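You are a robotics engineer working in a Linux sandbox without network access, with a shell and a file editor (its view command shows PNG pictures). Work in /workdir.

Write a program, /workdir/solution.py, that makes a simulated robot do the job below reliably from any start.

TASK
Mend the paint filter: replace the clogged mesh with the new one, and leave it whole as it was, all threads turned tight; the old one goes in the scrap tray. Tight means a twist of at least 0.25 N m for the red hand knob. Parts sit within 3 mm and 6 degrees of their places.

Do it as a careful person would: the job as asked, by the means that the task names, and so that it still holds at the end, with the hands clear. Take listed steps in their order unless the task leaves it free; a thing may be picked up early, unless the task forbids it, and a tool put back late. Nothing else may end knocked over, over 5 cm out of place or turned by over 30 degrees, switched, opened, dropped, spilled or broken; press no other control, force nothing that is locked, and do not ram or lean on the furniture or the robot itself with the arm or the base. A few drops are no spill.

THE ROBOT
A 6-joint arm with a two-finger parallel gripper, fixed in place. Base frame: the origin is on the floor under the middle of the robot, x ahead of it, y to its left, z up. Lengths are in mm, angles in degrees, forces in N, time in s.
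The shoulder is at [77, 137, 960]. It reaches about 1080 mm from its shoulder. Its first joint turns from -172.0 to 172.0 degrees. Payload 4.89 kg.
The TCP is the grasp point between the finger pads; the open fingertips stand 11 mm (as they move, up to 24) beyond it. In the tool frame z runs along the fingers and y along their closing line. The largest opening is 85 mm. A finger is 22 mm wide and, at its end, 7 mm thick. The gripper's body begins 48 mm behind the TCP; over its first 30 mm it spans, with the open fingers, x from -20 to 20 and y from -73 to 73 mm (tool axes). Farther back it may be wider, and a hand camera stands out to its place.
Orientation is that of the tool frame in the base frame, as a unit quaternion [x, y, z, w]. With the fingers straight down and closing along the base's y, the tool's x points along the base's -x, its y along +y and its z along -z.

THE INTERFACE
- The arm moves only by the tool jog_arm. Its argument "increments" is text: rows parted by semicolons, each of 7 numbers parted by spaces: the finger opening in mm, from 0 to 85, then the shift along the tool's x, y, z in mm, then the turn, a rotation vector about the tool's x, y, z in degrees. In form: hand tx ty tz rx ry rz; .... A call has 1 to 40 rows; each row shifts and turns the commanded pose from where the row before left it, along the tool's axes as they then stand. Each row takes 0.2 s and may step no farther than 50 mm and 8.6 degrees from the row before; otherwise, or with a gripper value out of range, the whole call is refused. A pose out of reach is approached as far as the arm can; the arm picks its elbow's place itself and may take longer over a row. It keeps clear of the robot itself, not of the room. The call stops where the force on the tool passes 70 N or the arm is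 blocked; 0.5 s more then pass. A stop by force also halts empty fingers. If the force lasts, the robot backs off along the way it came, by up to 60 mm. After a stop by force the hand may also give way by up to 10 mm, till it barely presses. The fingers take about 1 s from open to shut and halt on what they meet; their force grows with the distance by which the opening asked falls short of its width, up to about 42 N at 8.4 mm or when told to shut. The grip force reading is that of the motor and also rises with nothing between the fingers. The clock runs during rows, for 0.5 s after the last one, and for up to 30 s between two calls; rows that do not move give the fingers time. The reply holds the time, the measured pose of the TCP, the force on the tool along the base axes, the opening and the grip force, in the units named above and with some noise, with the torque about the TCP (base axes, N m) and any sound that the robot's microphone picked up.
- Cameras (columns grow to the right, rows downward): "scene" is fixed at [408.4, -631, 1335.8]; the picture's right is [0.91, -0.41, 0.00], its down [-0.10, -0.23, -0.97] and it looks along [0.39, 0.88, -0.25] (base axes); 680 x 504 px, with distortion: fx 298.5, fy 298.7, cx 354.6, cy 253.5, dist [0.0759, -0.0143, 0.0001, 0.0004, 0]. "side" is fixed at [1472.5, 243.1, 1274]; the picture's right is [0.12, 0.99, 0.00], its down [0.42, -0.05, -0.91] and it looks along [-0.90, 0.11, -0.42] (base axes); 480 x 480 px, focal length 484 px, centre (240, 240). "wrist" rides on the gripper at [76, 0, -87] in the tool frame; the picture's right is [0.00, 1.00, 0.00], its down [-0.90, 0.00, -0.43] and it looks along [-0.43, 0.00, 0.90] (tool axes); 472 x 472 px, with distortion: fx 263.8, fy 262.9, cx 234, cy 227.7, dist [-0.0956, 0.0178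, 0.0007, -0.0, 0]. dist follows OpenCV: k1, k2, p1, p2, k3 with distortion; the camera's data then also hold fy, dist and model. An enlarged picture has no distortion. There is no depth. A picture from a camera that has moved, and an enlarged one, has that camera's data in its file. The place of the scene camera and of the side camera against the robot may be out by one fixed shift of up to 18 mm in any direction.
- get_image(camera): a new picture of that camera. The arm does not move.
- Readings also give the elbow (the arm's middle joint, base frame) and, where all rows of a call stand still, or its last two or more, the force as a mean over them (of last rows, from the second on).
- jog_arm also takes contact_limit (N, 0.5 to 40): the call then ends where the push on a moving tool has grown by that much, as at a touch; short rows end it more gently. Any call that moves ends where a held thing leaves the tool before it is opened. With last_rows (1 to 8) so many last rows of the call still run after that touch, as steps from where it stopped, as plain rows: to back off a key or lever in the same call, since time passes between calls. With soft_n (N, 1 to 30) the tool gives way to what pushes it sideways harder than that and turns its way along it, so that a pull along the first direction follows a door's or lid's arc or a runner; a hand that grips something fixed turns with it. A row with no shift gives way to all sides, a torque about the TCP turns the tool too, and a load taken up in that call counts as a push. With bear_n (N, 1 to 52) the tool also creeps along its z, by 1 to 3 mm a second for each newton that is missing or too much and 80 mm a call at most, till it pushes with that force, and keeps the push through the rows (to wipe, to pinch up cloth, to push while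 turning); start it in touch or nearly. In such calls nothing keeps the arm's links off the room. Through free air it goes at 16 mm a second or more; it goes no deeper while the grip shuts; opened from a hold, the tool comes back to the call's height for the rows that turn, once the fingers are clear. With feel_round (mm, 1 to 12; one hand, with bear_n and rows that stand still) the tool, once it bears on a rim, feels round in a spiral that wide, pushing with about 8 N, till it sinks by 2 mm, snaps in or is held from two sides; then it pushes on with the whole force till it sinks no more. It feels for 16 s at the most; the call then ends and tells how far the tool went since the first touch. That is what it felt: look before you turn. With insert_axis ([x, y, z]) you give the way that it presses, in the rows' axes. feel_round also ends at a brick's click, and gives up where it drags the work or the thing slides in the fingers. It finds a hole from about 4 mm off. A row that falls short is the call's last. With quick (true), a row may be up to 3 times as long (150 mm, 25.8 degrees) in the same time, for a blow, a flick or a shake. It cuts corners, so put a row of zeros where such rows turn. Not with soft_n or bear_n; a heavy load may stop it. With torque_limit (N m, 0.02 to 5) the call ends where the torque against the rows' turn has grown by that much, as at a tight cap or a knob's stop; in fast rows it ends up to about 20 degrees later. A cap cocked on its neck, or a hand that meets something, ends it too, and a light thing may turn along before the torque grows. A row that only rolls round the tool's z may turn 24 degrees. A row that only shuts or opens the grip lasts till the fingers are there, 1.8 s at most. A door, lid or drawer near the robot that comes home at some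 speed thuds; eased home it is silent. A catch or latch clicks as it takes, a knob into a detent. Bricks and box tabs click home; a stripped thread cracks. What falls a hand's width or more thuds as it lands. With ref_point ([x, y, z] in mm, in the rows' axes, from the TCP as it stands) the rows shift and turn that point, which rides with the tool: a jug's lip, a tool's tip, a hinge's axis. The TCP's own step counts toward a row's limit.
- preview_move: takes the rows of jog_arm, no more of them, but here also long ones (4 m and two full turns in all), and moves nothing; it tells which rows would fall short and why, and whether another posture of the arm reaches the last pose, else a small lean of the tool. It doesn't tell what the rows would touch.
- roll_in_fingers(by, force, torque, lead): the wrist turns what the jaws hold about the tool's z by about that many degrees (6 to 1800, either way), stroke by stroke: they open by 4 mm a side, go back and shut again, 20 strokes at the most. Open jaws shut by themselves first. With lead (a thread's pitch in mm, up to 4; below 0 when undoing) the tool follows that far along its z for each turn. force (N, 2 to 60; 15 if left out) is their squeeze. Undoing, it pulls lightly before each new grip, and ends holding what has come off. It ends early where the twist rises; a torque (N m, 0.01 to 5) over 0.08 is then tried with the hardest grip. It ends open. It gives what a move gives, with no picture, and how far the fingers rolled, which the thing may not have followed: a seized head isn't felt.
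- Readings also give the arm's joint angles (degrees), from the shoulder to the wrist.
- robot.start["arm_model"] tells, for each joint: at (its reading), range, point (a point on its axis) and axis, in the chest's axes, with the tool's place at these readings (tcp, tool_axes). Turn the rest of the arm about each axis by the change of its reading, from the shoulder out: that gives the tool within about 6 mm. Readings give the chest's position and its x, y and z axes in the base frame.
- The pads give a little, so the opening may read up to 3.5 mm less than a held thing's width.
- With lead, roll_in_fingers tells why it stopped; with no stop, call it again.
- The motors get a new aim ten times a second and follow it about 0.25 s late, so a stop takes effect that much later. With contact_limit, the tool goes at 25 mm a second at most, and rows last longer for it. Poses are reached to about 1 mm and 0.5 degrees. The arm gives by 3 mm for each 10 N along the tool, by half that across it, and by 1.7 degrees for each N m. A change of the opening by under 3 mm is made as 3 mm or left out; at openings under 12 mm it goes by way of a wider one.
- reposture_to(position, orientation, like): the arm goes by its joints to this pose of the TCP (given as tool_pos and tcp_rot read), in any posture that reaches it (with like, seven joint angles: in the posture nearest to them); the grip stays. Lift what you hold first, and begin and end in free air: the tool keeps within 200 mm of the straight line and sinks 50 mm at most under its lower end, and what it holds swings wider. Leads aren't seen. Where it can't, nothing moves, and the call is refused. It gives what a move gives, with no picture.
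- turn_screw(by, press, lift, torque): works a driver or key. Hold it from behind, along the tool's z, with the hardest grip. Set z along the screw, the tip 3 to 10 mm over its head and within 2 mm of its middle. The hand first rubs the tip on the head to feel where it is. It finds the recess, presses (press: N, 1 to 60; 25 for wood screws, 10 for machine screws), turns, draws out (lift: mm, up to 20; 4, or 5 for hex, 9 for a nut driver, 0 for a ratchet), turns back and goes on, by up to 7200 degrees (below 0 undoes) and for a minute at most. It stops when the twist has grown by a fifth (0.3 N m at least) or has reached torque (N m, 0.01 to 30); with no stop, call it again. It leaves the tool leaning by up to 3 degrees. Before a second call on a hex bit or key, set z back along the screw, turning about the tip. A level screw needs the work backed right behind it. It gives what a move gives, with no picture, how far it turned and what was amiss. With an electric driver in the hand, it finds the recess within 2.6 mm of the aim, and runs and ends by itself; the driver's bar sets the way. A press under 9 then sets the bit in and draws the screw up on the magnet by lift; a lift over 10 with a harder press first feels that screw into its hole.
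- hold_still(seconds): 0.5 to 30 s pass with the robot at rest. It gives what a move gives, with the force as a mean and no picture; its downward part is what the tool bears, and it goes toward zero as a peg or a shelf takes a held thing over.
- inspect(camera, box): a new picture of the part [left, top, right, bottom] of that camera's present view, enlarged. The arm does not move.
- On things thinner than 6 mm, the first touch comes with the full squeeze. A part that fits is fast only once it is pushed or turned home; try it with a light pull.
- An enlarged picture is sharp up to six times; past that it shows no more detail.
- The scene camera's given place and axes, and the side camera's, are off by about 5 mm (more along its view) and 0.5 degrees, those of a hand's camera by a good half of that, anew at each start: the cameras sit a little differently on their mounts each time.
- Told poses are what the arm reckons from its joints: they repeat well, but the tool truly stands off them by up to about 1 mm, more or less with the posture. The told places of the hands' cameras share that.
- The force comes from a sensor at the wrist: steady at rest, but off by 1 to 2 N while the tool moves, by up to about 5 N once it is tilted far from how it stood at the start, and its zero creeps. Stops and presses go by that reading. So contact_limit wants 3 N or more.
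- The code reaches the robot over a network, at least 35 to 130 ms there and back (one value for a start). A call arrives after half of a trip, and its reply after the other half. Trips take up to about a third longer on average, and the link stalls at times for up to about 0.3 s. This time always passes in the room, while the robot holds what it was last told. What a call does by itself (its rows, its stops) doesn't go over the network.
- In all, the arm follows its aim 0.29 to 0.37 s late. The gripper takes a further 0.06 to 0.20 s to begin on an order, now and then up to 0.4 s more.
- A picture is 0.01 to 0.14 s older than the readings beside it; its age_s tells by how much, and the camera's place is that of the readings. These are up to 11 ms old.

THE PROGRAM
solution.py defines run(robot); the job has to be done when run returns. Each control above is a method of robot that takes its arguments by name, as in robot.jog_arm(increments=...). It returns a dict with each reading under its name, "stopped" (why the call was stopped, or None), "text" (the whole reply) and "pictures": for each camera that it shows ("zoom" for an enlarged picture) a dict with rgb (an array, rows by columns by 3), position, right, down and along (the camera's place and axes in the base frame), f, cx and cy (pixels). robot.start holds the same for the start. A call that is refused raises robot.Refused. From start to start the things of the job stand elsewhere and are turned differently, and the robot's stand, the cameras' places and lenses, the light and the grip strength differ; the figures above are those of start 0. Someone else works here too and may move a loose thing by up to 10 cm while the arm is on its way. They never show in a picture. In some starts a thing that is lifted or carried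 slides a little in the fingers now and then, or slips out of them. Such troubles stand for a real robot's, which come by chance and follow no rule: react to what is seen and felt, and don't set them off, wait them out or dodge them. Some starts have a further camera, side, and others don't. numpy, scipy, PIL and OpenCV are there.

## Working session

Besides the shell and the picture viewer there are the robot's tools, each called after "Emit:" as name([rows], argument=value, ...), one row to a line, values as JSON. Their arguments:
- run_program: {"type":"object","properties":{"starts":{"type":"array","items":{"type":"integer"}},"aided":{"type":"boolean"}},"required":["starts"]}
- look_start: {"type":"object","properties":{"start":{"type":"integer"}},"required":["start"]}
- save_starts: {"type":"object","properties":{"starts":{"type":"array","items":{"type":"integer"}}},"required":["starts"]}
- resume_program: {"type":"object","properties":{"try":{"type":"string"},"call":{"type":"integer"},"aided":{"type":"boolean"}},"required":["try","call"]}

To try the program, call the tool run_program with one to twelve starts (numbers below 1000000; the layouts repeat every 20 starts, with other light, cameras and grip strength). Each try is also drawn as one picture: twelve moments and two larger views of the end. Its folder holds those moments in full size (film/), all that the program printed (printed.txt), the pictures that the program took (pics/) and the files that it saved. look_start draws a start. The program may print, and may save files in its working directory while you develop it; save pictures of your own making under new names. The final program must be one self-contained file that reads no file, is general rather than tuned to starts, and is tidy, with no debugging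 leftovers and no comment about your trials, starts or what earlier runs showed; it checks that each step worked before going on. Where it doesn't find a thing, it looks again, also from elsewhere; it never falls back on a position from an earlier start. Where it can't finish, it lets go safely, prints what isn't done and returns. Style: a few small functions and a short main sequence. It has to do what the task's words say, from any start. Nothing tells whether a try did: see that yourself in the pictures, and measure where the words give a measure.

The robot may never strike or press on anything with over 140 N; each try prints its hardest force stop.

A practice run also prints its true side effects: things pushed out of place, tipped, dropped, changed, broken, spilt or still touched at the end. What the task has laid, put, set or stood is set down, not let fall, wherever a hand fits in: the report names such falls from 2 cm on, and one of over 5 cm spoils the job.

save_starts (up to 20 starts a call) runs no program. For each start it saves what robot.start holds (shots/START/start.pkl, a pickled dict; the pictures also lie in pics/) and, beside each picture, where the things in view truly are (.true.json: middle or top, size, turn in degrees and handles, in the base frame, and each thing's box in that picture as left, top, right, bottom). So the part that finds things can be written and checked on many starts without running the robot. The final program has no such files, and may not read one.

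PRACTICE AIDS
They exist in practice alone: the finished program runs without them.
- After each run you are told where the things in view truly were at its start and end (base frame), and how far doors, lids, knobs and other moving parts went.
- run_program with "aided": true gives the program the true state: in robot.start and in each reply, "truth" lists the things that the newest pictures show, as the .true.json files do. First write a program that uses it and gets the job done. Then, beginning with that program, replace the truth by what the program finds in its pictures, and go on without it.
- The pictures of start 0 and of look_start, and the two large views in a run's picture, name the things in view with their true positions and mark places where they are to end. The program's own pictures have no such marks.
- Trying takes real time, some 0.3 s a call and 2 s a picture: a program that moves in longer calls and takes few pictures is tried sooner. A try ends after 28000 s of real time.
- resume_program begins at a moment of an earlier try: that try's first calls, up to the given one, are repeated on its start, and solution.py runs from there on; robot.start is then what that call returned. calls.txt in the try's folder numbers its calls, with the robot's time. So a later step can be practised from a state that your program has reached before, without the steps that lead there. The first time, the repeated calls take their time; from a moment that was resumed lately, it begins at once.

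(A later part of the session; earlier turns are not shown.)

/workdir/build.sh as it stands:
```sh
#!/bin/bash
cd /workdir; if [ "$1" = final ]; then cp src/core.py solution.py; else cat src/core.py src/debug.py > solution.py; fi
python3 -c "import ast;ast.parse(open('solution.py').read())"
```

```bash
cd /workdir && sed -n 820,1200p src/core.py; cat src/debug.py src/exp_slip.py
```

```text
            raise Mishap(f'the arm did not get through ({self.arm.stopped or "it fell short"})')

    def fly(self, goal):
        """Go to a place over the goal, as low as there is room all the way."""
        arm, has_room = self.arm, self.room_test()
        for level in max(arm.aim[2, 3], goal[2, 3]) + np.arange(0, 300, 10):
            start, end = (arm.eased(nudged(p, (level - p[2, 3]) * UP)) for p in (arm.aim, goal))
            way = arm.path(start, end)
            if all(map(has_room, [start] + way)):
                break
        self.check(arm.follow(arm.path(arm.aim, start) + way))

    def skim(self, goal):
        """Go straight for the goal, lifting only over what stands in the way."""
        arm, has_room = self.arm, self.room_test()
        line = [arm.aim] + arm.path(arm.aim, goal, 25)[:-2]
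        needs = [next((lift for lift in range(0, 300, 10)
                       if has_room(arm.eased(nudged(pose, lift * UP)))), 300) for pose in line]
        way = [arm.aim]
        for pose, lift in zip(line, maximum_filter(needs, 3)):
            way += arm.path(way[-1], arm.eased(nudged(pose, lift * UP)), 30)[:-2]
        self.check(arm.follow(way[1:] + way[-1:] * 2))

    def approach(self, goal):
        """Get over the goal, keeping a held part low, and come down as far as there is room."""
        (self.skim if self.held else self.fly)(goal)
        way = takewhile(self.room_test(), self.arm.path(self.arm.aim, goal, 25))
        self.check(self.arm.follow(list(way)))

    def travel(self, goal):
        self.approach(goal)
        self.check(self.arm.move(goal, 5, contact_limit=6))

    def roomiest(self, part, options, rod=True):
        """Of (tool pose, merit) options, the best that the arm reaches, and the hand's gaps there."""
        arm, clearance = self.arm, self.bench.clearance(part, rod)
        shape, rated = hand_points(part.opening), []
        handy_roll = arm.roll(arm.aim) if self.held else 0
        for tool, merit in options:
            if (abs(arm.roll(tool)) < FULL_ROLL and arm.within_reach(nudged(tool, 45 * UP))
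                    and clearance(arm.underside(tool)).min() > 15):
                gaps = clearance(apply(tool, shape))
                merit += min(gaps.min(), 30) - 3 * np.sum(gaps == 0) - .3 * np.sum(gaps < 8)
                rated.append((merit - .05 * abs(arm.roll(tool) - handy_roll), tool, gaps))
        if not rated:
            raise Impasse(f'the place for the {part.name} is out of reach')
        return max(rated, key=first)[1:]

    # -------- picking up

    def grasp(self, part, pose, yaw=0, pitch=0):
        """Tool pose that pinches the part, the fingertips staying above its foot and the table."""
        def lifted(tool, floor):
            tips = apply(tool, np.array([(-11, 0, FINGERTIP), (11, 0, FINGERTIP)]))
            return nudged(tool, max(0, floor + 2 - tips[:, 2].min()) * UP)
        tool = pointing_down(-part.pinch * UP, yaw) @ frame(turn=(0, pitch, 0))
        return lifted(pose @ lifted(tool @ frame(-PINCH_POINT * UP), -part.height), self.bench.table)

    def ways_to_take(self, part):
        """Tool poses for a part, each with its merit.

        A fallen part is best taken aslant, so that a quarter turn of the hand rights it.
        """
        arm, bench, pose = self.arm, self.bench, self.bench.poses[part]
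        if bench.has_toppled(part):
            ways = []
            for pitch in tilt_of(pose) - np.array([90 - ASLANT, 20, 0]):
                tool = self.grasp(part, pose, bearing_of(pose[2]), pitch)
                roll = np.clip(arm.roll(tool), 1 - FULL_ROLL, FULL_ROLL - 1)
                ways.append((arm.rolled(tool, roll), 25 * (pitch < ASLANT + 8) - .1 * pitch))
            return ways
        pitches = ([0] if bench.on_rod(part) else [ASLANT] if bench.is_upturned(part)
                   else range(-36, 37, 12))
        return [(self.grasp(part, pose, yaw, pitch), -.4 * abs(pitch))
                for pitch in pitches for yaw in np.arange(0, 360, part.period or 15)]

    def plan_grasp(self, part):
        def was_balked(tool):
            return any(apart(tool, other) < 25 and (abs(inv(tool) @ other).diagonal() > .95).all()
                       for other in self.balked)
        ways = [(tool, merit - 30 * was_balked(tool)) for tool, merit in self.ways_to_take(part)]
        return self.roomiest(part, ways, rod=not self.bench.on_rod(part))

    def sight(self, part):
        """Measure a part where the hand is; tells how it has moved from where it was thought."""
        before = self.bench.poses[part]
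        pose = self.camera.examine(part, before)
        if pose is None:
            raise Mishap(f'the {part.name} is not where it was')
        self.bench.note(part, pose)
        return pose @ inv(before)

    def reach_for(self, part):
        """Bring the open fingers round a part, checking on the way that it is still there."""
        arm, bench = self.arm, self.bench
        tool, gaps = self.plan_grasp(part)
        if gaps.min() < 15 and not bench.on_rod(part):
            self.survey(bench.poses[part][:3, 3])
            tool, gaps = self.plan_grasp(part)
        if np.sum(gaps == 0) > 12:
            raise Impasse(f'the hand has no room at the {part.name}')
        self.balked.append(tool)
        arm.set_fingers(part.opening)
        self.travel(nudged(tool, (part.pinch + 25) * UP))
        tool = self.sight(part) @ tool
        self.check(arm.move(nudged(tool, (part.pinch + 15) * UP), 5, contact_limit=5))
        if not arm.move(tool, 5, contact_limit=5):
            self.check(arm.pose[2, 3] < tool[2, 3] + 4)
            arm.rise(2)
        if apart(self.sight(part) @ tool, tool) > 3:
            raise Mishap(f'the {part.name} moved away from the fingers')
        self.balked.pop()

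    def close_on(self, part):
        self.arm.set_fingers(part.width - 12)
        if not part.width - 4 < self.arm.width < 2 * part.radius + 4:
            raise Mishap(f'the fingers did not close on the {part.name}')

    def measure_hold(self):
        """See how the part sits in the fingers; tells how far it has slid."""
        self.check()
        part, before = self.held, self.arm.pose @ self.in_hand
        view = self.camera.zoom(part, before)
        for sunk in (0, 14):
            pose = measure(view, part, nudged(before, -sunk * UP))
            if pose is not None:
                self.in_hand = inv(self.arm.pose) @ pose
                return before[2, 3] - pose[2, 3]
        raise Mishap(f'the {part.name} cannot be made out in the fingers')

    def pick(self, part):
        arm, bench = self.arm, self.bench
        self.reach_for(part)
        if part is KNOB and bench.on_rod(part):
            self.unscrew()
        else:
            self.close_on(part)
        self.held, self.in_hand = part, inv(arm.pose) @ bench.poses[part]
        foot = bench.poses[part][2, 3] - part.height - bench.table
        self.check(arm.rise(ROD_TIP + 12 - foot if bench.on_rod(part) else 25, 5, contact_limit=25))
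        if self.measure_hold() > 7:
            raise Mishap(f'the {part.name} has slid down in the fingers')

    # -------- putting down

    def release(self):
        part = self.held
        self.bench.poses[part] = self.arm.pose @ self.in_hand
        self.held = None
        self.arm.set_fingers(part.opening)

    def carry_to(self, target, above):
        """Bring the held part over a target; gives the tool pose that would put it there."""
        self.travel(nudged(target, above * UP) @ inv(self.in_hand))
        self.measure_hold()
        return target @ inv(self.in_hand)

    def best_place(self, places, hold, rod=True):
        """Of (pose, merit) places for the held part, the best for a hand that has this hold."""
        options = [(place @ inv(hold), merit) for place, merit in places]
        return self.roomiest(self.held, options, rod)[0] @ hold

    def set_down(self, target):
        """Put the held part down by touch."""
        arm, tool = self.arm, self.carry_to(target, 25)
        if arm.move(nudged(tool, 5 * UP), 4, contact_limit=4):
            arm.rise(-13, 1, contact_limit=3)
        self.check()
        if not arm.stopped or arm.pose[2, 3] > tool[2, 3] + 8:
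            raise Mishap(f'the {self.held.name} found no footing where it should')
        self.release()

    def lay_down(self):
        """Lay the held part on its side, where there is room to take it aslant."""
        part, bench = self.held, self.bench
        pose, uphill = bench.poses[part], bearing_of(-self.in_hand[2])
        lying = (frame((part.radius - part.height) * UP, (0, -90, 0))
                 @ frame(part.height / 2 * UP, -uphill * UP))
        places = [(spot @ lying, merit) for spot, merit in bench.free_spots(part)]
        flip = frame(-KNOB_HEAD * UP, (180, 0, 0)) if bench.is_upturned(part) else frame()
        self.set_down(self.best_place(places, inv(self.grasp(part, pose, uphill, ASLANT)) @ pose))
        bench.poses[part] = bench.poses[part] @ flip

    def park(self):
        """Stand the held part on the table, or lay it there if that is all the hold allows."""
        if self.bench.is_upturned(self.held) or 180 - tilt_of(self.in_hand) > ASLANT + 12:
            self.lay_down()
        else:
            self.set_down(self.best_place(self.bench.free_spots(self.held), self.in_hand))

    def take_off(self, part):
        self.pick(part)
        self.park()

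    def scrap(self, part):
        self.pick(part)
        self.locate(TRAY)
        floor = nudged(self.bench.poses[TRAY], (TRAY_FLOOR + part.height - TRAY.height) * UP)
        places = [(self.arm.leaned(frame(apply(floor, spot), yaw * UP), lean),
                   -.1 * norm(spot) - 2 * lean)
                  for spot in grid((-25, 0, 25), (-15, 0, 15), [0]).reshape(-1, 3)
                  for yaw in range(0, 360, 30) for lean in (0, 7, 14, 21)]
        self.set_down(self.best_place(places, self.in_hand))

    def slide_down(self, tool):
        """Lower the held part along the rod, pressing on lightly; tells if it got to its seat."""
        arm = self.arm
        for _ in range(8):
            before = arm.pose[2, 3]
            arm.rise(tool[2, 3] - 3 - arm.aim[2, 3], 3, contact_limit=6)
            self.check()
            if arm.pose[2, 3] < tool[2, 3] + 1.5:
                return True
            if arm.pose[2, 3] > before - .5:
                break
        return False

    def fit(self, part):
        """Thread a part over the rod; if it catches, draw it off and aim a little aside."""
        arm, bench = self.arm, self.bench
        self.pick(part)
        seat = nudged(bench.seat(part), THREAD_TRAVEL * (part is KNOB) * UP)
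        drop = bench.table + ROD_TIP + part.height - seat[2, 3]
        places = [(nudged(seat, turn=yaw * UP), 0) for yaw in np.arange(0, 360, part.period or 15)]
        target = self.best_place(places, self.in_hand, rod=False)
        for aside in [0 * UP] * 2 + [1.2 * unit(bearing) for bearing in (0, 180, 90, 270)]:
            tool = nudged(self.carry_to(target, drop + 15), aside)
            self.check(arm.move(nudged(tool, (drop + 3) * UP), 4, contact_limit=6))
            self.check(arm.move(nudged(arm.aim, (tool - arm.pose)[:3, 3] * (1, 1, 0))))
            if self.slide_down(tool):
                return self.release()
            self.check(arm.rise(tool[2, 3] + drop + 15 - arm.aim[2, 3], 5, contact_limit=25))
        raise Mishap(f'the {part.name} does not go over the rod')

    def is_threaded(self):
        """Tells whether the rod reaches into the held part."""
        foot = self.arm.pose @ self.in_hand @ frame(-self.held.height * UP)
        return apart(foot, self.bench.rod) < 6 and foot[2, 3] < self.bench.table + ROD_TIP + 2

    def let_go(self):
        """Stand what is held on the table, or else lower it where it is, and draw the hand back."""
        arm = self.arm
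        if self.held and arm.holds() and not self.is_threaded():
            with suppress(Mishap, Impasse):
                self.park()
        if self.held and arm.holds():
            arm.rise(self.bench.table - arm.aim[2, 3], 3, contact_limit=4)
        if self.held:
            self.release()
        elif arm.holds():
            arm.set_fingers(min(arm.width + 18, 85))
        arm.move(arm.eased(nudged(arm.aim, 45 * UP)), 10)

    # -------- the knob

    def regrip_knob(self, sense):
        """Swing the open hand back against a sense of turn and take the knob by its flats.

        Gives the turn that the wrist has left in that sense.
        """
        arm, bench = self.arm, self.bench
        arm.set_fingers(KNOB.opening)
        self.sight(KNOB)
        seen = bench.poses[KNOB]
        knob = frame(np.r_[bench.rod[:2, 3], seen[2, 3]], yaw_of(seen) * UP)
        tools = [self.grasp(KNOB, knob, yaw) for yaw in range(0, 360, KNOB.period)]
        tool = min((t for t in tools if abs(arm.roll(t)) < FULL_ROLL),
                   key=lambda t: sense * arm.roll(t))
        arm.spin(arm.roll(tool) - arm.roll(arm.aim))
        self.check(arm.move(tool, 5))
        self.close_on(KNOB)
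        return FULL_ROLL - sense * arm.roll(tool)

    def turn_knob(self, angle, step, **limits):
        arm, before = self.arm, self.arm.pose
        went_through = arm.spin(angle, step, THREAD_PITCH, **limits)
        self.bench.poses[KNOB] = arm.pose @ inv(before) @ self.bench.poses[KNOB]
        return went_through

    def unscrew(self):
        """Undo the knob stroke by stroke, until it follows a light pull."""
        arm = self.arm
        for _ in range(16):
            stroke = self.regrip_knob(-1)
            self.turn_knob(-12, 2)
            self.check(self.turn_knob(12 - stroke, 23))
            if self.over_seat(KNOB) > THREAD_TRAVEL - 1.5:
                before = arm.pose[2, 3]
                arm.rise(5, 2)
                free = arm.pose[2, 3] > before + 1.5
                arm.rise(-5, 2)
                if free:
                    return
        raise Impasse('the knob does not come off')

    def run_down(self):
        """Screw the knob down until it begins to clamp the stack."""
        for _ in range(16):
            stroke = self.regrip_knob(1)
            gap = self.over_seat(KNOB)
            if not self.turn_knob(stroke, 23 if gap > 2.2 else 8, torque_limit=.12, bear_n=3):
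                if gap < 2.2:
                    return
        raise Mishap('the knob does not run down its thread')

    def tighten(self, knob):
        """Run the knob down and turn it on in small steps until it stands the twist."""
        arm, twists = self.arm, [0] * 4
        if not self.bench.on_rod(knob):
            self.persist(knob, self.fit, self.is_seated)
        self.reach_for(knob)
        self.run_down()
        while self.twist_held < TIGHT:
            if len(twists) > 60:
                raise Mishap('the knob does not get tight')
            if arm.roll(arm.aim) > FULL_ROLL:
                self.regrip_knob(1)
            self.turn_knob(1.9, 1)
            twists.append(arm.twist)
            self.twist_held = np.mean(twists[-4:])

    # -------- checking each step

    def over_seat(self, part):
        return self.bench.poses[part][2, 3] - self.bench.seat(part)[2, 3]

    def is_parked(self, part):
        return self.bench.stands(part) and not self.bench.on_rod(part)

    def is_scrapped(self, part):
        self.locate(TRAY)
        place = apply(inv(self.bench.poses[TRAY]) @ self.bench.poses[part], -part.height / 2 * UP)
        return (abs(place[:2]) < np.subtract(TRAY.half, 10)).all()

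    def is_seated(self, part):
        return (self.bench.on_rod(part)
                and abs(self.over_seat(part) - THREAD_TRAVEL * (part is KNOB)) < 2.5)

    def is_tight(self, knob):
        return self.twist_held >= TIGHT and abs(self.over_seat(knob)) < 2

    def persist(self, part, action, succeeded):
        """Work on a part and look at it, until it is as it should be.

        A mishap may have knocked the other parts about, so then they get a look too.
        """
        for _ in range(TRIES):
            others = []
            try:
                (action if self.bench.stands(part) else self.take_off)(part)
            except Mishap as mishap:
                print(f'Looking again: {mishap}.')
                others = [other for other in (KNOB, COLLAR, HOUSING, RING, NEW_MESH)
                          if other is not part and not self.bench.on_rod(other)]
            self.let_go()
            for sought in [part] + others:
                self.locate(sought)
            if succeeded(part):
                return
        raise Impasse(f'the {part.name} does not get to its place')


def run(robot):
    job = Job(robot)
    steps = [(f'take off the {part.name}', part, job.take_off, job.is_parked)
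             for part in (KNOB, COLLAR, HOUSING, RING)]
    steps += [('scrap the clogged mesh', OLD_MESH, job.scrap, job.is_scrapped)]
    steps += [(f'fit the {part.name}', part, job.fit, job.is_seated)
              for part in (NEW_MESH, RING, HOUSING, COLLAR, KNOB)]
    steps += [('tighten the knob', KNOB, job.tighten, job.is_tight)]
    try:
        job.prepare()
        while steps:
            job.persist(*steps[0][1:])
            print('Done:', steps.pop(0)[0])
    except (Mishap, Impasse, robot.Refused) as trouble:
        print(f'Stopped, as {trouble}. Not done:', '; '.join(step[0] for step in steps))
    job.let_go()


# ======== development only
import sys, time, traceback
np.set_printoptions(precision=1, suppress=True, linewidth=200)
_log = open('log.txt', 'w')
_S = dict(calls=0, truth={}, last={})
def L(*a): print(*a, file=_log, flush=True)
def _who():
    names = [f.name for f in traceback.extract_stack() if f.name not in ('_who', 'wrapped', '<module>', 'follow', 'move', 'run', 'check', '<genexpr>', 'call', '_slippery')]
    k = max([i for i, n in enumerate(names) if n in ('persist', 'prepare')] or [len(names) - 4])
    return '/'.join(names[k + 1:])
class _Robot:
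    def __init__(s, r): s.r = r; s.start = r.start; s.Refused = r.Refused
    def __getattr__(s, n):
        def call(**k):
            _S['calls'] += 1
            r = getattr(s.r, n)(**k)
            for t in r.get('truth') or []: _S['truth'][t['name']] = t
            if 'tool_pos' in r:
                known = ('time_s', 'tool_pos', 'tcp_rot', 'ft_force', 'wrist_torque', 'gripper_width', 'gripper_force', 'joint angles', 'elbow', 'joints allow', 'chest', 'stopped in', 'mean force')
                extra = [l[:110] for l in r['text'].split('\n') if not l.startswith(known)]
                z = Rotation.from_quat(r['tcp_rot']).apply([0, 0, 1])
                L(_S['calls'], '%.0fs' % r['time_s'], _who(), np.array(r['tool_pos']), 'tilt %.1f' % np.degrees(np.arccos(min(1, -z[2]))), 'j6', r['joint angles'][6], 'F', np.array(r['ft_force']), 'T', r['wrist_torque'][2], 'w', r['gripper_width'], (r['stopped'] or '')[:60], extra or '')
            return r
        return call
def _wrap(owner, name, after):
    old = owner[name] if isinstance(owner, dict) else getattr(owner, name)
    def wrapped(*a, **k):
        r = old(*a, **k); after(r, *a, **k); return r
    owner.__setitem__(name, wrapped) if isinstance(owner, dict) else setattr(owner, name, wrapped)
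_l = _S['last']
_wrap(globals(), 'best_places', lambda r, *a, **k: _l.update(s=max(_l.get('s', -1), r[0][0])) if len(r) == 1 else L('   places', a[1].name, [(round(float(s), 2), p[:2, 3].round().tolist()) for s, p in r[:6]]))
_wrap(globals(), 'refine', lambda r, *a: _l.update(q=r[0], p=r[1]) if r[0] > _l.get('q', -1) else 0)
def _measured(r, view, part, guess, depth=10):
    p = _l['p']; key = {'red knob': 'red hand knob', 'brass collar': 'brass seal collar', 'housing': 'filter housing', 'pressure ring': 'white pressure ring'}.get(part.name, part.name)
    t = _S['truth'].get(key, {}); e = ''
    if 'centre' in t: e = 'err %s' % (apply(p, -part.height / 2 * UP) - t['centre'])
    L(_S['calls'], '   SEE', part.name, 'ok' if r is not None else 'NONE', p[:3, 3], 'off', p[:3, 3] - guess[:3, 3], 'tilt %.0f/%s az %.0f yaw %.0f' % (tilt_of(p), t.get('tilt'), bearing_of(p[:, 2]), yaw_of(p)), 'sc %.2f q %.2f' % (_l['s'], _l['q']), e); _l.clear()
_wrap(globals(), 'measure', _measured)
def _fitted(r, view, part, guesses, *a):
    if len(guesses) > 1:
        L(_S['calls'], '   FIT', part.name, 'q %.2f sc %.2f' % r[:2], r[2][:3, 3], 'tilt %.0f az %.0f' % (tilt_of(r[2]), bearing_of(r[2][:, 2]))); _l.clear()
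_wrap(globals(), 'best_fit', _fitted)
_wrap(Bench, 'new_lumps', lambda r, s, *a: L('   LUMPS', [x[:2].round().tolist() for x in r], 'truth', [(k, t.get('centre'), t.get('tilt')) for k, t in _S['truth'].items() if t.get('tilt')]))
_wrap(Camera, 'calibrate', lambda r, s, *a: L('   CAL', r, np.round(s.mount, 2).tolist()))
_wrap(Job, 'roomiest', lambda r, s, part, *a, **k: L('   PLAN', part.name, r[0][:3, 3], 'roll %.0f tilt %.0f gap %.0f' % (s.arm.roll(r[0]), np.degrees(np.arccos(min(1, -r[0][2, 2]))), r[1].min()), 'inside', np.sum(r[1] == 0)))
_wrap(Bench, 'learn', lambda r, s, *a: L('   PLATE', yaw_of(s.plate)))
_wrap(Job, 'measure_hold', lambda r, s: L('   HOLD', s.in_hand[:3, 3], 'axis', np.degrees(s.in_hand[:2, 2])))
def _map(r, job, *a):
    h = job.bench.heights(None) - job.bench.table
    im = cv2.applyColorMap(np.uint8(np.clip(h * 1.25, 0, 255)), cv2.COLORMAP_JET); im[h == 0] = 255
    cv2.imwrite('map%03d.png' % _S['calls'], cv2.resize(im.transpose(1, 0, 2)[::-1], None, fx=3, fy=3, interpolation=cv2.INTER_NEAREST))
_wrap(Job, 'prepare', _map); _wrap(Job, 'survey', _map)
def _dump(r, job, part):
    t = {k: (v.get('centre'), v.get('tilt')) for k, v in _S['truth'].items() if any(w in k for w in ('mesh', 'ring', 'collar', 'housing', 'knob'))}
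    L('   FOUND', part.name, job.bench.poses[part][:3, 3] - job.bench.rod[:3, 3], 'tilt %.0f' % tilt_of(job.bench.poses[part]), t)
_wrap(Job, 'search', _dump)
_run = run
def run(robot):
    global print
    import builtins
    def both(*a, **k):
        if 'file' not in k: builtins.print('##', *a, file=_log, flush=True)
        if 'file' in k or not str(a[0]).startswith('Done'): builtins.print(*a, **k)
    print = both
    _run(_Robot(robot))

import traceback as _tb, os as _os
_follow = Arm.follow
_T = dict(job=None, n=0, rng=np.random.default_rng(int.from_bytes(_os.urandom(4), 'little')))
_init = Job.__init__
def _job_init(self, robot):
    _init(self, robot); _T['job'] = self
Job.__init__ = _job_init
def _slippery(self, poses, **limits):
    job, rng = _T['job'], _T['rng']
    names = [f.name for f in _tb.extract_stack()]
    chance = .3 if 'fly' in names else .08 if 'approach' in names else 0
    if not (job and job.held and self.holds() and len(poses) > 4 and _T['n'] < 4 and rng.random() < chance):
        return _follow(self, poses, **limits)
    _T['n'] += 1
    at = rng.integers(0, min(len(poses) - 3, 36)); rows = []
    for k, pose in enumerate(poses[:at + 3]):
        step, self.aim = inv(self.aim) @ pose, pose
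        rows.append(' '.join(f'{v:.3f}' for v in (self.opening if k < at else job.held.width + 8, *step[:3, 3], *turn_of(step))))
    self.read(self.robot.jog_arm(increments='; '.join(rows)))
    self.aim = self.pose
    self.set_fingers(self.opening)
    print('TEST SLIP', job.held.name, 'at', (poses[at][:3, 3] - job.bench.rod[:3, 3]).round())
    return False
Arm.follow = _slippery
```

```bash
cd /workdir && ./build.sh && wc -l solution.py && tail -3 solution.py && grep -c "TEST SLIP" solution.py
```

```text
1264 solution.py
        if 'file' in k or not str(a[0]).startswith('Done'): builtins.print(*a, **k)
    print = both
    _run(_Robot(robot))
0
```

Emit:
run_program(starts=[54,55,56,57,58,59,60,61,62,63,64,65])

```text
start 54: the program ran to its end; ended at 967 s after 472 calls; force stops 0; side effects: none; picture: runs/023_start54/film.png
truly, at the start (base frame, mm): new mesh middle [391.0, 420.0, 760.0], turned 169.0 degrees; filter housing middle [560.0, 525.0, 804.0], turned 0.0 degrees; brass seal collar middle [560.0, 525.0, 847.0], turned 0.0 degrees; red hand knob middle [560.0, 525.0, 865.0], turned 0.0 degrees; scrap tray top [764.0, 480.0, 739.0], turned 22.0 degrees; steel upright middle [300.0, 460.0, 827.0], turned 0.0 degrees
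truly, at the end (base frame, mm): new mesh middle [561.0, 525.0, 792.0], turned 168.0 degrees; filter housing middle [560.0, 525.0, 804.0], turned 4.0 degrees; brass seal collar middle [560.0, 525.0, 847.0], turned 30.0 degrees; red hand knob middle [560.0, 525.0, 865.0], turned -157.0 degrees; clogged mesh middle [740.0, 468.0, 764.0], turned 0.0 degrees; scrap tray top [764.0, 480.0, 739.0], turned 22.0 degrees; leaflet middle [546.0, 794.0, 868.0], turned 12.0 degrees; steel upright middle [300.0, 550.0, 827.0], turned 0.0 degrees; steel upright middle [300.0, 460.0, 827.0], turned 0.0 degrees; scrap tray middle [764.0, 480.0, 750.0], turned 22.0 degrees; rock wool slab middle [255.0, 660.0, 826.0], turned 0.0 degrees; steel upright middle [210.0, 550.0, 827.0], turned 0.0 degrees; black leakage switch middle [878.0, 480.0, 772.0], turned 0.0 degrees; steel upright middle [210.0, 460.0, 827.0], turned 0.0 degrees; white blanking piece middle [865.0, 620.0, 746.0], turned 0.0 degrees; upright socket box middle [205.0, 388.0, 790.0], turned 0.0 degrees
Looking again: the brass collar slipped out of the fingers.

start 55: the program ran to its end; ended at 858 s after 419 calls; force stops 0; side effects: none; picture: runs/023_start55/film.png
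truly, at the start (base frame, mm): new mesh middle [783.0, 60.0, 760.0], turned 89.0 degrees; filter housing middle [732.0, 11.0, 804.0], turned -45.0 degrees; brass seal collar middle [732.0, 11.0, 847.0], turned -45.0 degrees; red hand knob middle [732.0, 11.0, 865.0], turned -45.0 degrees; scrap tray top [813.0, -118.0, 739.0], turned -58.0 degrees; steel upright middle [502.0, 149.0, 827.0], turned -45.0 degrees
truly, at the end (base frame, mm): new mesh middle [732.0, 11.0, 792.0], turned 89.0 degrees; filter housing middle [732.0, 11.0, 804.0], turned 0.0 degrees; brass seal collar middle [731.0, 11.0, 847.0], turned 0.0 degrees; red hand knob middle [732.0, 11.0, 865.0], turned 158.0 degrees; clogged mesh middle [814.0, -118.0, 764.0], turned 0.0 degrees; scrap tray top [813.0, -118.0, 739.0], turned -58.0 degrees; scrap tray middle [813.0, -118.0, 750.0], turned -58.0 degrees; leaflet middle [921.0, 207.0, 868.0], turned -31.0 degrees; steel upright middle [566.0, 212.0, 827.0], turned -45.0 degrees; steel upright middle [502.0, 149.0, 827.0], turned -45.0 degrees; rock wool slab middle [612.0, 322.0, 826.0], turned -45.0 degrees; steel upright middle [502.0, 276.0, 827.0], turned -45.0 degrees; black leakage switch middle [925.0, -246.0, 772.0], turned -45.0 degrees; steel upright middle [438.0, 212.0, 827.0], turned -45.0 degrees; white blanking piece middle [1015.0, -138.0, 746.0], turned -45.0 degrees; upright socket box middle [384.0, 165.0, 790.0], turned -45.0 degrees

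start 56: the program ran to its end; ended at 806 s after 398 calls; force stops 0; side effects: none; picture: runs/023_start56/film.png
truly, at the start (base frame, mm): new mesh middle [484.0, 559.0, 760.0], turned 122.0 degrees; filter housing middle [560.0, 475.0, 804.0], turned 0.0 degrees; brass seal collar middle [560.0, 475.0, 847.0], turned 0.0 degrees; red hand knob middle [560.0, 475.0, 865.0], turned 0.0 degrees; scrap tray top [727.0, 447.0, 739.0], turned -17.0 degrees; steel upright middle [300.0, 410.0, 827.0], turned 0.0 degrees; steel upright middle [300.0, 500.0, 827.0], turned 0.0 degrees; steel upright middle [210.0, 410.0, 827.0], turned 0.0 degrees; steel upright middle [210.0, 500.0, 827.0], turned 0.0 degrees; upright socket box middle [205.0, 338.0, 790.0], turned 0.0 degrees; rock wool slab middle [255.0, 610.0, 826.0], turned 0.0 degrees
truly, at the end (base frame, mm): new mesh middle [560.0, 474.0, 792.0], turned 108.0 degrees; filter housing middle [560.0, 474.0, 804.0], turned 15.0 degrees; brass seal collar middle [560.0, 474.0, 847.0], turned 0.0 degrees; red hand knob middle [560.0, 475.0, 865.0], turned -153.0 degrees; clogged mesh middle [726.0, 449.0, 764.0], turned 0.0 degrees; scrap tray top [727.0, 447.0, 739.0], turned -17.0 degrees; scrap tray middle [727.0, 447.0, 750.0], turned -17.0 degrees; steel upright middle [300.0, 500.0, 827.0], turned 0.0 degrees; steel upright middle [300.0, 410.0, 827.0], turned 0.0 degrees; leaflet middle [533.0, 807.0, 868.0], turned 2.0 degrees; rock wool slab middle [255.0, 610.0, 826.0], turned 0.0 degrees; black leakage switch middle [878.0, 430.0, 772.0], turned 0.0 degrees; steel upright middle [210.0, 500.0, 827.0], turned 0.0 degrees; steel upright middle [210.0, 410.0, 827.0], turned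 0.0 degrees; white blanking piece middle [865.0, 570.0, 746.0], turned 0.0 degrees; upright socket box middle [205.0, 338.0, 790.0], turned 0.0 degrees

start 57: the program ran to its end; ended at 1037 s after 494 calls; force stops 0; side effects: none; picture: runs/023_start57/film.png
truly, at the start (base frame, mm): new mesh middle [405.0, 376.0, 760.0], turned -12.0 degrees; filter housing middle [610.0, 425.0, 804.0], turned 0.0 degrees; brass seal collar middle [610.0, 425.0, 847.0], turned 0.0 degrees; red hand knob middle [610.0, 425.0, 865.0], turned 0.0 degrees; scrap tray top [772.0, 522.0, 739.0], turned -9.0 degrees; steel upright middle [350.0, 360.0, 827.0], turned 0.0 degrees; steel upright middle [350.0, 450.0, 827.0], turned 0.0 degrees; steel upright middle [260.0, 360.0, 827.0], turned 0.0 degrees; steel upright middle [260.0, 450.0, 827.0], turned 0.0 degrees; upright socket box middle [255.0, 288.0, 790.0], turned 0.0 degrees; rock wool slab middle [305.0, 560.0, 826.0], turned 0.0 degrees
truly, at the end (base frame, mm): new mesh middle [609.0, 425.0, 792.0], turned 3.0 degrees; filter housing middle [610.0, 424.0, 804.0], turned 17.0 degrees; brass seal collar middle [611.0, 425.0, 847.0], turned 29.0 degrees; red hand knob middle [610.0, 425.0, 865.0], turned -156.0 degrees; clogged mesh middle [772.0, 523.0, 764.0], turned 60.0 degrees; scrap tray top [772.0, 522.0, 739.0], turned -9.0 degrees; scrap tray middle [772.0, 522.0, 750.0], turned -9.0 degrees; steel upright middle [350.0, 450.0, 827.0], turned 0.0 degrees; steel upright middle [350.0, 360.0, 827.0], turned 0.0 degrees; rock wool slab middle [305.0, 560.0, 826.0], turned 0.0 degrees; steel upright middle [260.0, 450.0, 827.0], turned 0.0 degrees; black leakage switch middle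 [928.0, 380.0, 772.0], turned 0.0 degrees; steel upright middle [260.0, 360.0, 827.0], turned 0.0 degrees; white blanking piece middle [915.0, 520.0, 746.0], turned 0.0 degrees; leaflet middle [685.0, 807.0, 868.0], turned -16.0 degrees; upright socket box middle [255.0, 288.0, 790.0], turned 0.0 degrees
Looking again: the new mesh is not where it was.
Looking again: the brass collar slipped out of the fingers.

start 58: the program ran to its end; ended at 904 s after 422 calls; force stops 0; side effects: none; picture: runs/023_start58/film.png
truly, at the start (base frame, mm): new mesh middle [624.0, 651.0, 760.0], turned -22.0 degrees; filter housing middle [710.0, 525.0, 804.0], turned 0.0 degrees; brass seal collar middle [710.0, 525.0, 847.0], turned 0.0 degrees; red hand knob middle [710.0, 525.0, 865.0], turned 0.0 degrees; scrap tray top [919.0, 492.0, 739.0], turned 7.0 degrees; upright socket box middle [355.0, 388.0, 790.0], turned 0.0 degrees; steel upright middle [450.0, 460.0, 827.0], turned 0.0 degrees; steel upright middle [360.0, 460.0, 827.0], turned 0.0 degrees; steel upright middle [450.0, 550.0, 827.0], turned 0.0 degrees; steel upright middle [360.0, 550.0, 827.0], turned 0.0 degrees
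truly, at the end (base frame, mm): new mesh middle [710.0, 525.0, 792.0], turned -37.0 degrees; filter housing middle [709.0, 525.0, 804.0], turned 0.0 degrees; brass seal collar middle [710.0, 525.0, 847.0], turned 120.0 degrees; red hand knob middle [710.0, 525.0, 865.0], turned 142.0 degrees; clogged mesh middle [910.0, 480.0, 764.0], turned -3.0 degrees; scrap tray top [919.0, 492.0, 739.0], turned 7.0 degrees; steel upright middle [450.0, 550.0, 827.0], turned 0.0 degrees; steel upright middle [450.0, 460.0, 827.0], turned 0.0 degrees; scrap tray middle [919.0, 492.0, 750.0], turned 7.0 degrees; leaflet middle [783.0, 843.0, 868.0], turned 0.0 degrees; rock wool slab middle [405.0, 660.0, 826.0], turned 0.0 degrees; black leakage switch middle [1028.0, 480.0, 772.0], turned 0.0 degrees; steel upright middle [360.0, 550.0, 827.0], turned 0.0 degrees; white blanking piece middle [1015.0, 620.0, 746.0], turned 0.0 degrees; steel upright middle [360.0, 460.0, 827.0], turned 0.0 degrees; upright socket box middle [355.0, 388.0, 790.0], turned 0.0 degrees

start 59: the program ran to its end; ended at 888 s after 434 calls; force stops 0; side effects: none; picture: runs/023_start59/film.png
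truly, at the start (base frame, mm): new mesh middle [843.0, 426.0, 760.0], turned -117.0 degrees; filter housing middle [710.0, 375.0, 804.0], turned 0.0 degrees; brass seal collar middle [710.0, 375.0, 847.0], turned 0.0 degrees; red hand knob middle [710.0, 375.0, 865.0], turned 0.0 degrees; scrap tray top [570.0, 401.0, 739.0], turned 92.0 degrees; steel upright middle [450.0, 310.0, 827.0], turned 0.0 degrees; steel upright middle [360.0, 310.0, 827.0], turned 0.0 degrees; steel upright middle [450.0, 400.0, 827.0], turned 0.0 degrees; upright socket box middle [355.0, 238.0, 790.0], turned 0.0 degrees; steel upright middle [360.0, 400.0, 827.0], turned 0.0 degrees; scrap tray middle [570.0, 401.0, 750.0], turned 92.0 degrees; rock wool slab middle [405.0, 510.0, 826.0], turned 0.0 degrees
truly, at the end (base frame, mm): new mesh middle [710.0, 375.0, 792.0], turned -115.0 degrees; filter housing middle [710.0, 375.0, 804.0], turned 15.0 degrees; brass seal collar middle [711.0, 375.0, 847.0], turned 30.0 degrees; red hand knob middle [710.0, 375.0, 865.0], turned -154.0 degrees; clogged mesh middle [584.0, 400.0, 764.0], turned -180.0 degrees; scrap tray top [570.0, 401.0, 739.0], turned 92.0 degrees; scrap tray middle [570.0, 401.0, 750.0], turned 92.0 degrees; steel upright middle [450.0, 400.0, 827.0], turned 0.0 degrees; steel upright middle [450.0, 310.0, 827.0], turned 0.0 degrees; rock wool slab middle [405.0, 510.0, 826.0], turned 0.0 degrees; leaflet middle [684.0, 724.0, 868.0], turned 19.0 degrees; steel upright middle [360.0, 400.0, 827.0], turned 0.0 degrees; black leakage switch middle [1028.0, 330.0, 772.0], turned 0.0 degrees; steel upright middle [360.0, 310.0, 827.0], turned 0.0 degrees; white blanking piece middle [1015.0, 470.0, 746.0], turned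 0.0 degrees; upright socket box middle [355.0, 238.0, 790.0], turned 0.0 degrees
Looking again: the new mesh is not where it was.

start 60: the program ran to its end; ended at 834 s after 397 calls; force stops 0; side effects: none; picture: runs/023_start60/film.png
truly, at the start (base frame, mm): new mesh middle [758.0, 515.0, 760.0], turned -160.0 degrees; filter housing middle [660.0, 375.0, 804.0], turned 0.0 degrees; brass seal collar middle [660.0, 375.0, 847.0], turned 0.0 degrees; red hand knob middle [660.0, 375.0, 865.0], turned 0.0 degrees; scrap tray top [826.0, 295.0, 739.0], turned 3.0 degrees; steel upright middle [400.0, 310.0, 827.0], turned 0.0 degrees
truly, at the end (base frame, mm): new mesh middle [660.0, 375.0, 792.0], turned -179.0 degrees; filter housing middle [660.0, 375.0, 804.0], turned -3.0 degrees; brass seal collar middle [660.0, 375.0, 847.0], turned 45.0 degrees; red hand knob middle [660.0, 375.0, 865.0], turned -152.0 degrees; clogged mesh middle [827.0, 294.0, 764.0], turned -60.0 degrees; scrap tray top [826.0, 295.0, 739.0], turned 3.0 degrees; steel upright middle [400.0, 400.0, 827.0], turned 0.0 degrees; scrap tray middle [826.0, 295.0, 750.0], turned 3.0 degrees; steel upright middle [400.0, 310.0, 827.0], turned 0.0 degrees; leaflet middle [775.0, 670.0, 868.0], turned 4.0 degrees; rock wool slab middle [355.0, 510.0, 826.0], turned 0.0 degrees; steel upright middle [310.0, 400.0, 827.0], turned 0.0 degrees; black leakage switch middle [978.0, 330.0, 772.0], turned 0.0 degrees; steel upright middle [310.0, 310.0, 827.0], turned 0.0 degrees; white blanking piece middle [965.0, 470.0, 746.0], turned 0.0 degrees; upright socket box middle [305.0, 238.0, 790.0], turned 0.0 degrees

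start 61: the program ran to its end; ended at 1011 s after 497 calls; force stops 0; side effects: none; picture: runs/023_start61/film.png
truly, at the start (base frame, mm): new mesh middle [589.0, 519.0, 760.0], turned -92.0 degrees; filter housing middle [660.0, 375.0, 804.0], turned 0.0 degrees; brass seal collar middle [660.0, 375.0, 847.0], turned 0.0 degrees; red hand knob middle [660.0, 375.0, 865.0], turned 0.0 degrees; scrap tray top [852.0, 349.0, 739.0], turned -14.0 degrees; steel upright middle [310.0, 400.0, 827.0], turned 0.0 degrees; steel upright middle [310.0, 310.0, 827.0], turned 0.0 degrees; steel upright middle [400.0, 400.0, 827.0], turned 0.0 degrees; rock wool slab middle [355.0, 510.0, 826.0], turned 0.0 degrees; steel upright middle [400.0, 310.0, 827.0], turned 0.0 degrees; upright socket box middle [305.0, 238.0, 790.0], turned 0.0 degrees; short top track middle [60.0, 247.0, 748.0], turned 0.0 degrees; leaflet middle [55.0, 689.0, 868.0], turned 0.0 degrees
truly, at the end (base frame, mm): new mesh middle [660.0, 375.0, 792.0], turned -90.0 degrees; filter housing middle [660.0, 375.0, 804.0], turned 150.0 degrees; brass seal collar middle [660.0, 375.0, 847.0], turned 90.0 degrees; red hand knob middle [660.0, 375.0, 865.0], turned -154.0 degrees; clogged mesh middle [856.0, 364.0, 764.0], turned 30.0 degrees; scrap tray top [852.0, 349.0, 739.0], turned -14.0 degrees; steel upright middle [400.0, 400.0, 827.0], turned 0.0 degrees; scrap tray middle [852.0, 349.0, 750.0], turned -14.0 degrees; steel upright middle [400.0, 310.0, 827.0], turned 0.0 degrees; leaflet middle [767.0, 674.0, 868.0], turned -7.0 degrees; rock wool slab middle [355.0, 510.0, 826.0], turned 0.0 degrees; steel upright middle [310.0, 400.0, 827.0], turned 0.0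 degrees; black leakage switch middle [978.0, 330.0, 772.0], turned 0.0 degrees; steel upright middle [310.0, 310.0, 827.0], turned 0.0 degrees; white blanking piece middle [965.0, 470.0, 746.0], turned 0.0 degrees; upright socket box middle [305.0, 238.0, 790.0], turned 0.0 degrees
Looking again: the new mesh is not where it was.
Looking again: the brass collar slipped out of the fingers.

start 62: the program ran to its end; ended at 887 s after 420 calls; force stops 0; side effects: none; picture: runs/023_start62/film.png
truly, at the start (base frame, mm): new mesh middle [585.0, 461.0, 760.0], turned 89.0 degrees; filter housing middle [710.0, 475.0, 804.0], turned 0.0 degrees; brass seal collar middle [710.0, 475.0, 847.0], turned 0.0 degrees; red hand knob middle [710.0, 475.0, 865.0], turned 0.0 degrees; scrap tray top [820.0, 616.0, 739.0], turned -3.0 degrees; steel upright middle [360.0, 410.0, 827.0], turned 0.0 degrees; steel upright middle [450.0, 410.0, 827.0], turned 0.0 degrees; upright socket box middle [355.0, 338.0, 790.0], turned 0.0 degrees; steel upright middle [360.0, 500.0, 827.0], turned 0.0 degrees; steel upright middle [450.0, 500.0, 827.0], turned 0.0 degrees; rock wool slab middle [405.0, 610.0, 826.0], turned 0.0 degrees; short top track middle [110.0, 347.0, 748.0], turned 0.0 degrees
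truly, at the end (base frame, mm): new mesh middle [710.0, 475.0, 792.0], turned 89.0 degrees; filter housing middle [710.0, 475.0, 804.0], turned 0.0 degrees; brass seal collar middle [710.0, 475.0, 847.0], turned 0.0 degrees; red hand knob middle [710.0, 475.0, 865.0], turned -158.0 degrees; clogged mesh middle [856.0, 608.0, 764.0], turned -1.0 degrees; scrap tray top [820.0, 616.0, 739.0], turned -3.0 degrees; scrap tray middle [820.0, 616.0, 750.0], turned -3.0 degrees; steel upright middle [450.0, 500.0, 827.0], turned 0.0 degrees; steel upright middle [450.0, 410.0, 827.0], turned 0.0 degrees; leaflet middle [769.0, 803.0, 868.0], turned -1.0 degrees; rock wool slab middle [405.0, 610.0, 826.0], turned 0.0 degrees; steel upright middle [360.0, 500.0, 827.0], turned 0.0 degrees; black leakage switch middle [1028.0, 430.0, 772.0], turned 0.0 degrees; steel upright middle [360.0, 410.0, 827.0], turned 0.0 degrees; white blanking piece middle [1015.0, 570.0, 746.0], turned 0.0 degrees; upright socket box middle [355.0, 338.0, 790.0], turned 0.0 degrees

start 63: the program ran to its end; ended at 875 s after 419 calls; force stops 0; side effects: none; picture: runs/023_start63/film.png
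truly, at the start (base frame, mm): new mesh middle [404.0, 711.0, 760.0], turned 132.0 degrees; filter housing middle [560.0, 525.0, 804.0], turned 0.0 degrees; brass seal collar middle [560.0, 525.0, 847.0], turned 0.0 degrees; red hand knob middle [560.0, 525.0, 865.0], turned 0.0 degrees; scrap tray top [721.0, 519.0, 739.0], turned 10.0 degrees; steel upright middle [210.0, 460.0, 827.0], turned 0.0 degrees; steel upright middle [210.0, 550.0, 827.0], turned 0.0 degrees; steel upright middle [300.0, 460.0, 827.0], turned 0.0 degrees; steel upright middle [300.0, 550.0, 827.0], turned 0.0 degrees; upright socket box middle [205.0, 388.0, 790.0], turned 0.0 degrees; rock wool slab middle [255.0, 660.0, 826.0], turned 0.0 degrees; short top track middle [-40.0, 397.0, 748.0], turned 0.0 degrees
truly, at the end (base frame, mm): new mesh middle [560.0, 525.0, 792.0], turned 117.0 degrees; filter housing middle [560.0, 525.0, 804.0], turned -90.0 degrees; brass seal collar middle [561.0, 525.0, 847.0], turned 0.0 degrees; red hand knob middle [560.0, 525.0, 865.0], turned -157.0 degrees; clogged mesh middle [720.0, 518.0, 764.0], turned -89.0 degrees; scrap tray top [721.0, 519.0, 739.0], turned 10.0 degrees; scrap tray middle [721.0, 519.0, 750.0], turned 10.0 degrees; steel upright middle [300.0, 550.0, 827.0], turned 0.0 degrees; steel upright middle [300.0, 460.0, 827.0], turned 0.0 degrees; rock wool slab middle [255.0, 660.0, 826.0], turned 0.0 degrees; steel upright middle [210.0, 550.0, 827.0], turned 0.0 degrees; black leakage switch middle [878.0, 480.0, 772.0], turned 0.0 degrees; steel upright middle [210.0, 460.0, 827.0], turned 0.0 degrees; white blanking piece middle [865.0, 620.0, 746.0], turned 0.0 degrees; leaflet middle [633.0, 894.0, 868.0], turned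 -4.0 degrees; upright socket box middle [205.0, 388.0, 790.0], turned 0.0 degrees

start 64: the program ran to its end; ended at 951 s after 450 calls; force stops 0; side effects: none; picture: runs/023_start64/film.png
truly, at the start (base frame, mm): new mesh middle [520.0, 305.0, 760.0], turned -62.0 degrees; filter housing middle [610.0, 375.0, 804.0], turned 0.0 degrees; brass seal collar middle [610.0, 375.0, 847.0], turned 0.0 degrees; red hand knob middle [610.0, 375.0, 865.0], turned 0.0 degrees; scrap tray top [800.0, 303.0, 739.0], turned 25.0 degrees
truly, at the end (base frame, mm): new mesh middle [610.0, 375.0, 792.0], turned -60.0 degrees; filter housing middle [610.0, 376.0, 804.0], turned -41.0 degrees; brass seal collar middle [610.0, 375.0, 847.0], turned 29.0 degrees; red hand knob middle [610.0, 375.0, 865.0], turned -151.0 degrees; clogged mesh middle [772.0, 300.0, 764.0], turned -1.0 degrees; scrap tray top [800.0, 303.0, 739.0], turned 25.0 degrees; steel upright middle [350.0, 400.0, 827.0], turned 0.0 degrees; leaflet middle [639.0, 647.0, 868.0], turned 16.0 degrees; steel upright middle [350.0, 310.0, 827.0], turned 0.0 degrees; scrap tray middle [800.0, 303.0, 750.0], turned 25.0 degrees; rock wool slab middle [305.0, 510.0, 826.0], turned 0.0 degrees; steel upright middle [260.0, 400.0, 827.0], turned 0.0 degrees; black leakage switch middle [928.0, 330.0, 772.0], turned 0.0 degrees; steel upright middle [260.0, 310.0, 827.0], turned 0.0 degrees; white blanking piece middle [915.0, 470.0, 746.0], turned 0.0 degrees; upright socket box middle [255.0, 238.0, 790.0], turned 0.0 degrees
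Looking again: the housing has slid down in the fingers.
Looking again: the brass collar is not where it was.

start 65: the program ran to its end; ended at 926 s after 442 calls; force stops 0; side effects: none; picture: runs/023_start65/film.png
truly, at the start (base frame, mm): new mesh middle [437.0, 487.0, 760.0], turned 32.0 degrees; filter housing middle [610.0, 525.0, 804.0], turned 0.0 degrees; brass seal collar middle [610.0, 525.0, 847.0], turned 0.0 degrees; red hand knob middle [610.0, 525.0, 865.0], turned 0.0 degrees; scrap tray top [789.0, 624.0, 739.0], turned -20.0 degrees; steel upright middle [350.0, 460.0, 827.0], turned 0.0 degrees; steel upright middle [260.0, 460.0, 827.0], turned 0.0 degrees; steel upright middle [350.0, 550.0, 827.0], turned 0.0 degrees; upright socket box middle [255.0, 388.0, 790.0], turned 0.0 degrees; steel upright middle [260.0, 550.0, 827.0], turned 0.0 degrees; rock wool slab middle [305.0, 660.0, 826.0], turned 0.0 degrees
truly, at the end (base frame, mm): new mesh middle [611.0, 525.0, 792.0], turned 32.0 degrees; filter housing middle [610.0, 524.0, 804.0], turned 2.0 degrees; brass seal collar middle [610.0, 525.0, 847.0], turned -15.0 degrees; red hand knob middle [610.0, 525.0, 865.0], turned -159.0 degrees; clogged mesh middle [801.0, 631.0, 764.0], turned 57.0 degrees; scrap tray top [789.0, 624.0, 739.0], turned -20.0 degrees; steel upright middle [350.0, 550.0, 827.0], turned 0.0 degrees; scrap tray middle [789.0, 624.0, 750.0], turned -20.0 degrees; steel upright middle [350.0, 460.0, 827.0], turned 0.0 degrees; rock wool slab middle [305.0, 660.0, 826.0], turned 0.0 degrees; black leakage switch middle [928.0, 480.0, 772.0], turned 0.0 degrees; steel upright middle [260.0, 550.0, 827.0], turned 0.0 degrees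; white blanking piece middle [915.0, 620.0, 746.0], turned 0.0 degrees; steel upright middle [260.0, 460.0, 827.0], turned 0.0 degrees; leaflet middle [603.0, 901.0, 868.0], turned -8.0 degrees; upright socket box middle [255.0, 388.0, 790.0], turned 0.0 degrees
Looking again: the housing slipped out of the fingers.
```

```bash
cd /workdir && for d in runs/023_start*; do echo "== $d: carry_to(fit) $(grep -c 'fit/carry_to/travel ' $d/log.txt) slide $(grep -c 'slide_down' $d/log.txt) maxF $(grep -o 'F \[[^]]*\]' $d/log.txt | tr -d 'F[]' | awk '{m=sqrt($1*$1+$2*$2+$3*$3); if(m>M)M=m} END{print M}') lastT $(grep 'tighten/turn_knob' $d/log.txt | tail -4 | grep -o ' T [-0-9.]*' | tr -d '\n')"; done; cat runs/023_start64/printed.txt | head -30
```

```text
== runs/023_start54: carry_to(fit) 5 slide 5 maxF 13.2563 lastT  T 0.35 T 0.47 T 0.75 T 0.71
== runs/023_start55: carry_to(fit) 5 slide 5 maxF 13.9503 lastT  T 0.42 T 0.37 T 0.66 T 0.59
== runs/023_start56: carry_to(fit) 5 slide 5 maxF 13.3248 lastT  T 0.37 T 0.53 T 0.62 T 0.64
== runs/023_start57: carry_to(fit) 6 slide 7 maxF 10.6696 lastT  T 0.37 T 0.63 T 0.5 T 0.6
== runs/023_start58: carry_to(fit) 5 slide 5 maxF 15.1516 lastT  T 0.6 T 0.37 T 0.53 T 0.5
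== runs/023_start59: carry_to(fit) 5 slide 7 maxF 10.5759 lastT  T 0.49 T 0.47 T 0.54 T 0.6
== runs/023_start60: carry_to(fit) 5 slide 5 maxF 14.0421 lastT  T 0.42 T 0.34 T 0.59 T 0.66
== runs/023_start61: carry_to(fit) 10 slide 18 maxF 11.7021 lastT  T 0.37 T 0.6 T 0.53 T 0.51
== runs/023_start62: carry_to(fit) 5 slide 5 maxF 8.92076 lastT  T 0.63 T 0.38 T 0.48 T 0.67
== runs/023_start63: carry_to(fit) 5 slide 5 maxF 15.7 lastT  T 0.56 T 0.39 T 0.62 T 0.62
== runs/023_start64: carry_to(fit) 5 slide 6 maxF 13.4503 lastT  T 0.44 T 0.39 T 0.52 T 0.69
== runs/023_start65: carry_to(fit) 5 slide 5 maxF 11.9591 lastT  T 0.6 T 0.38 T 0.52 T 0.82
Looking again: the housing has slid down in the fingers.
Looking again: the brass collar is not where it was.
```

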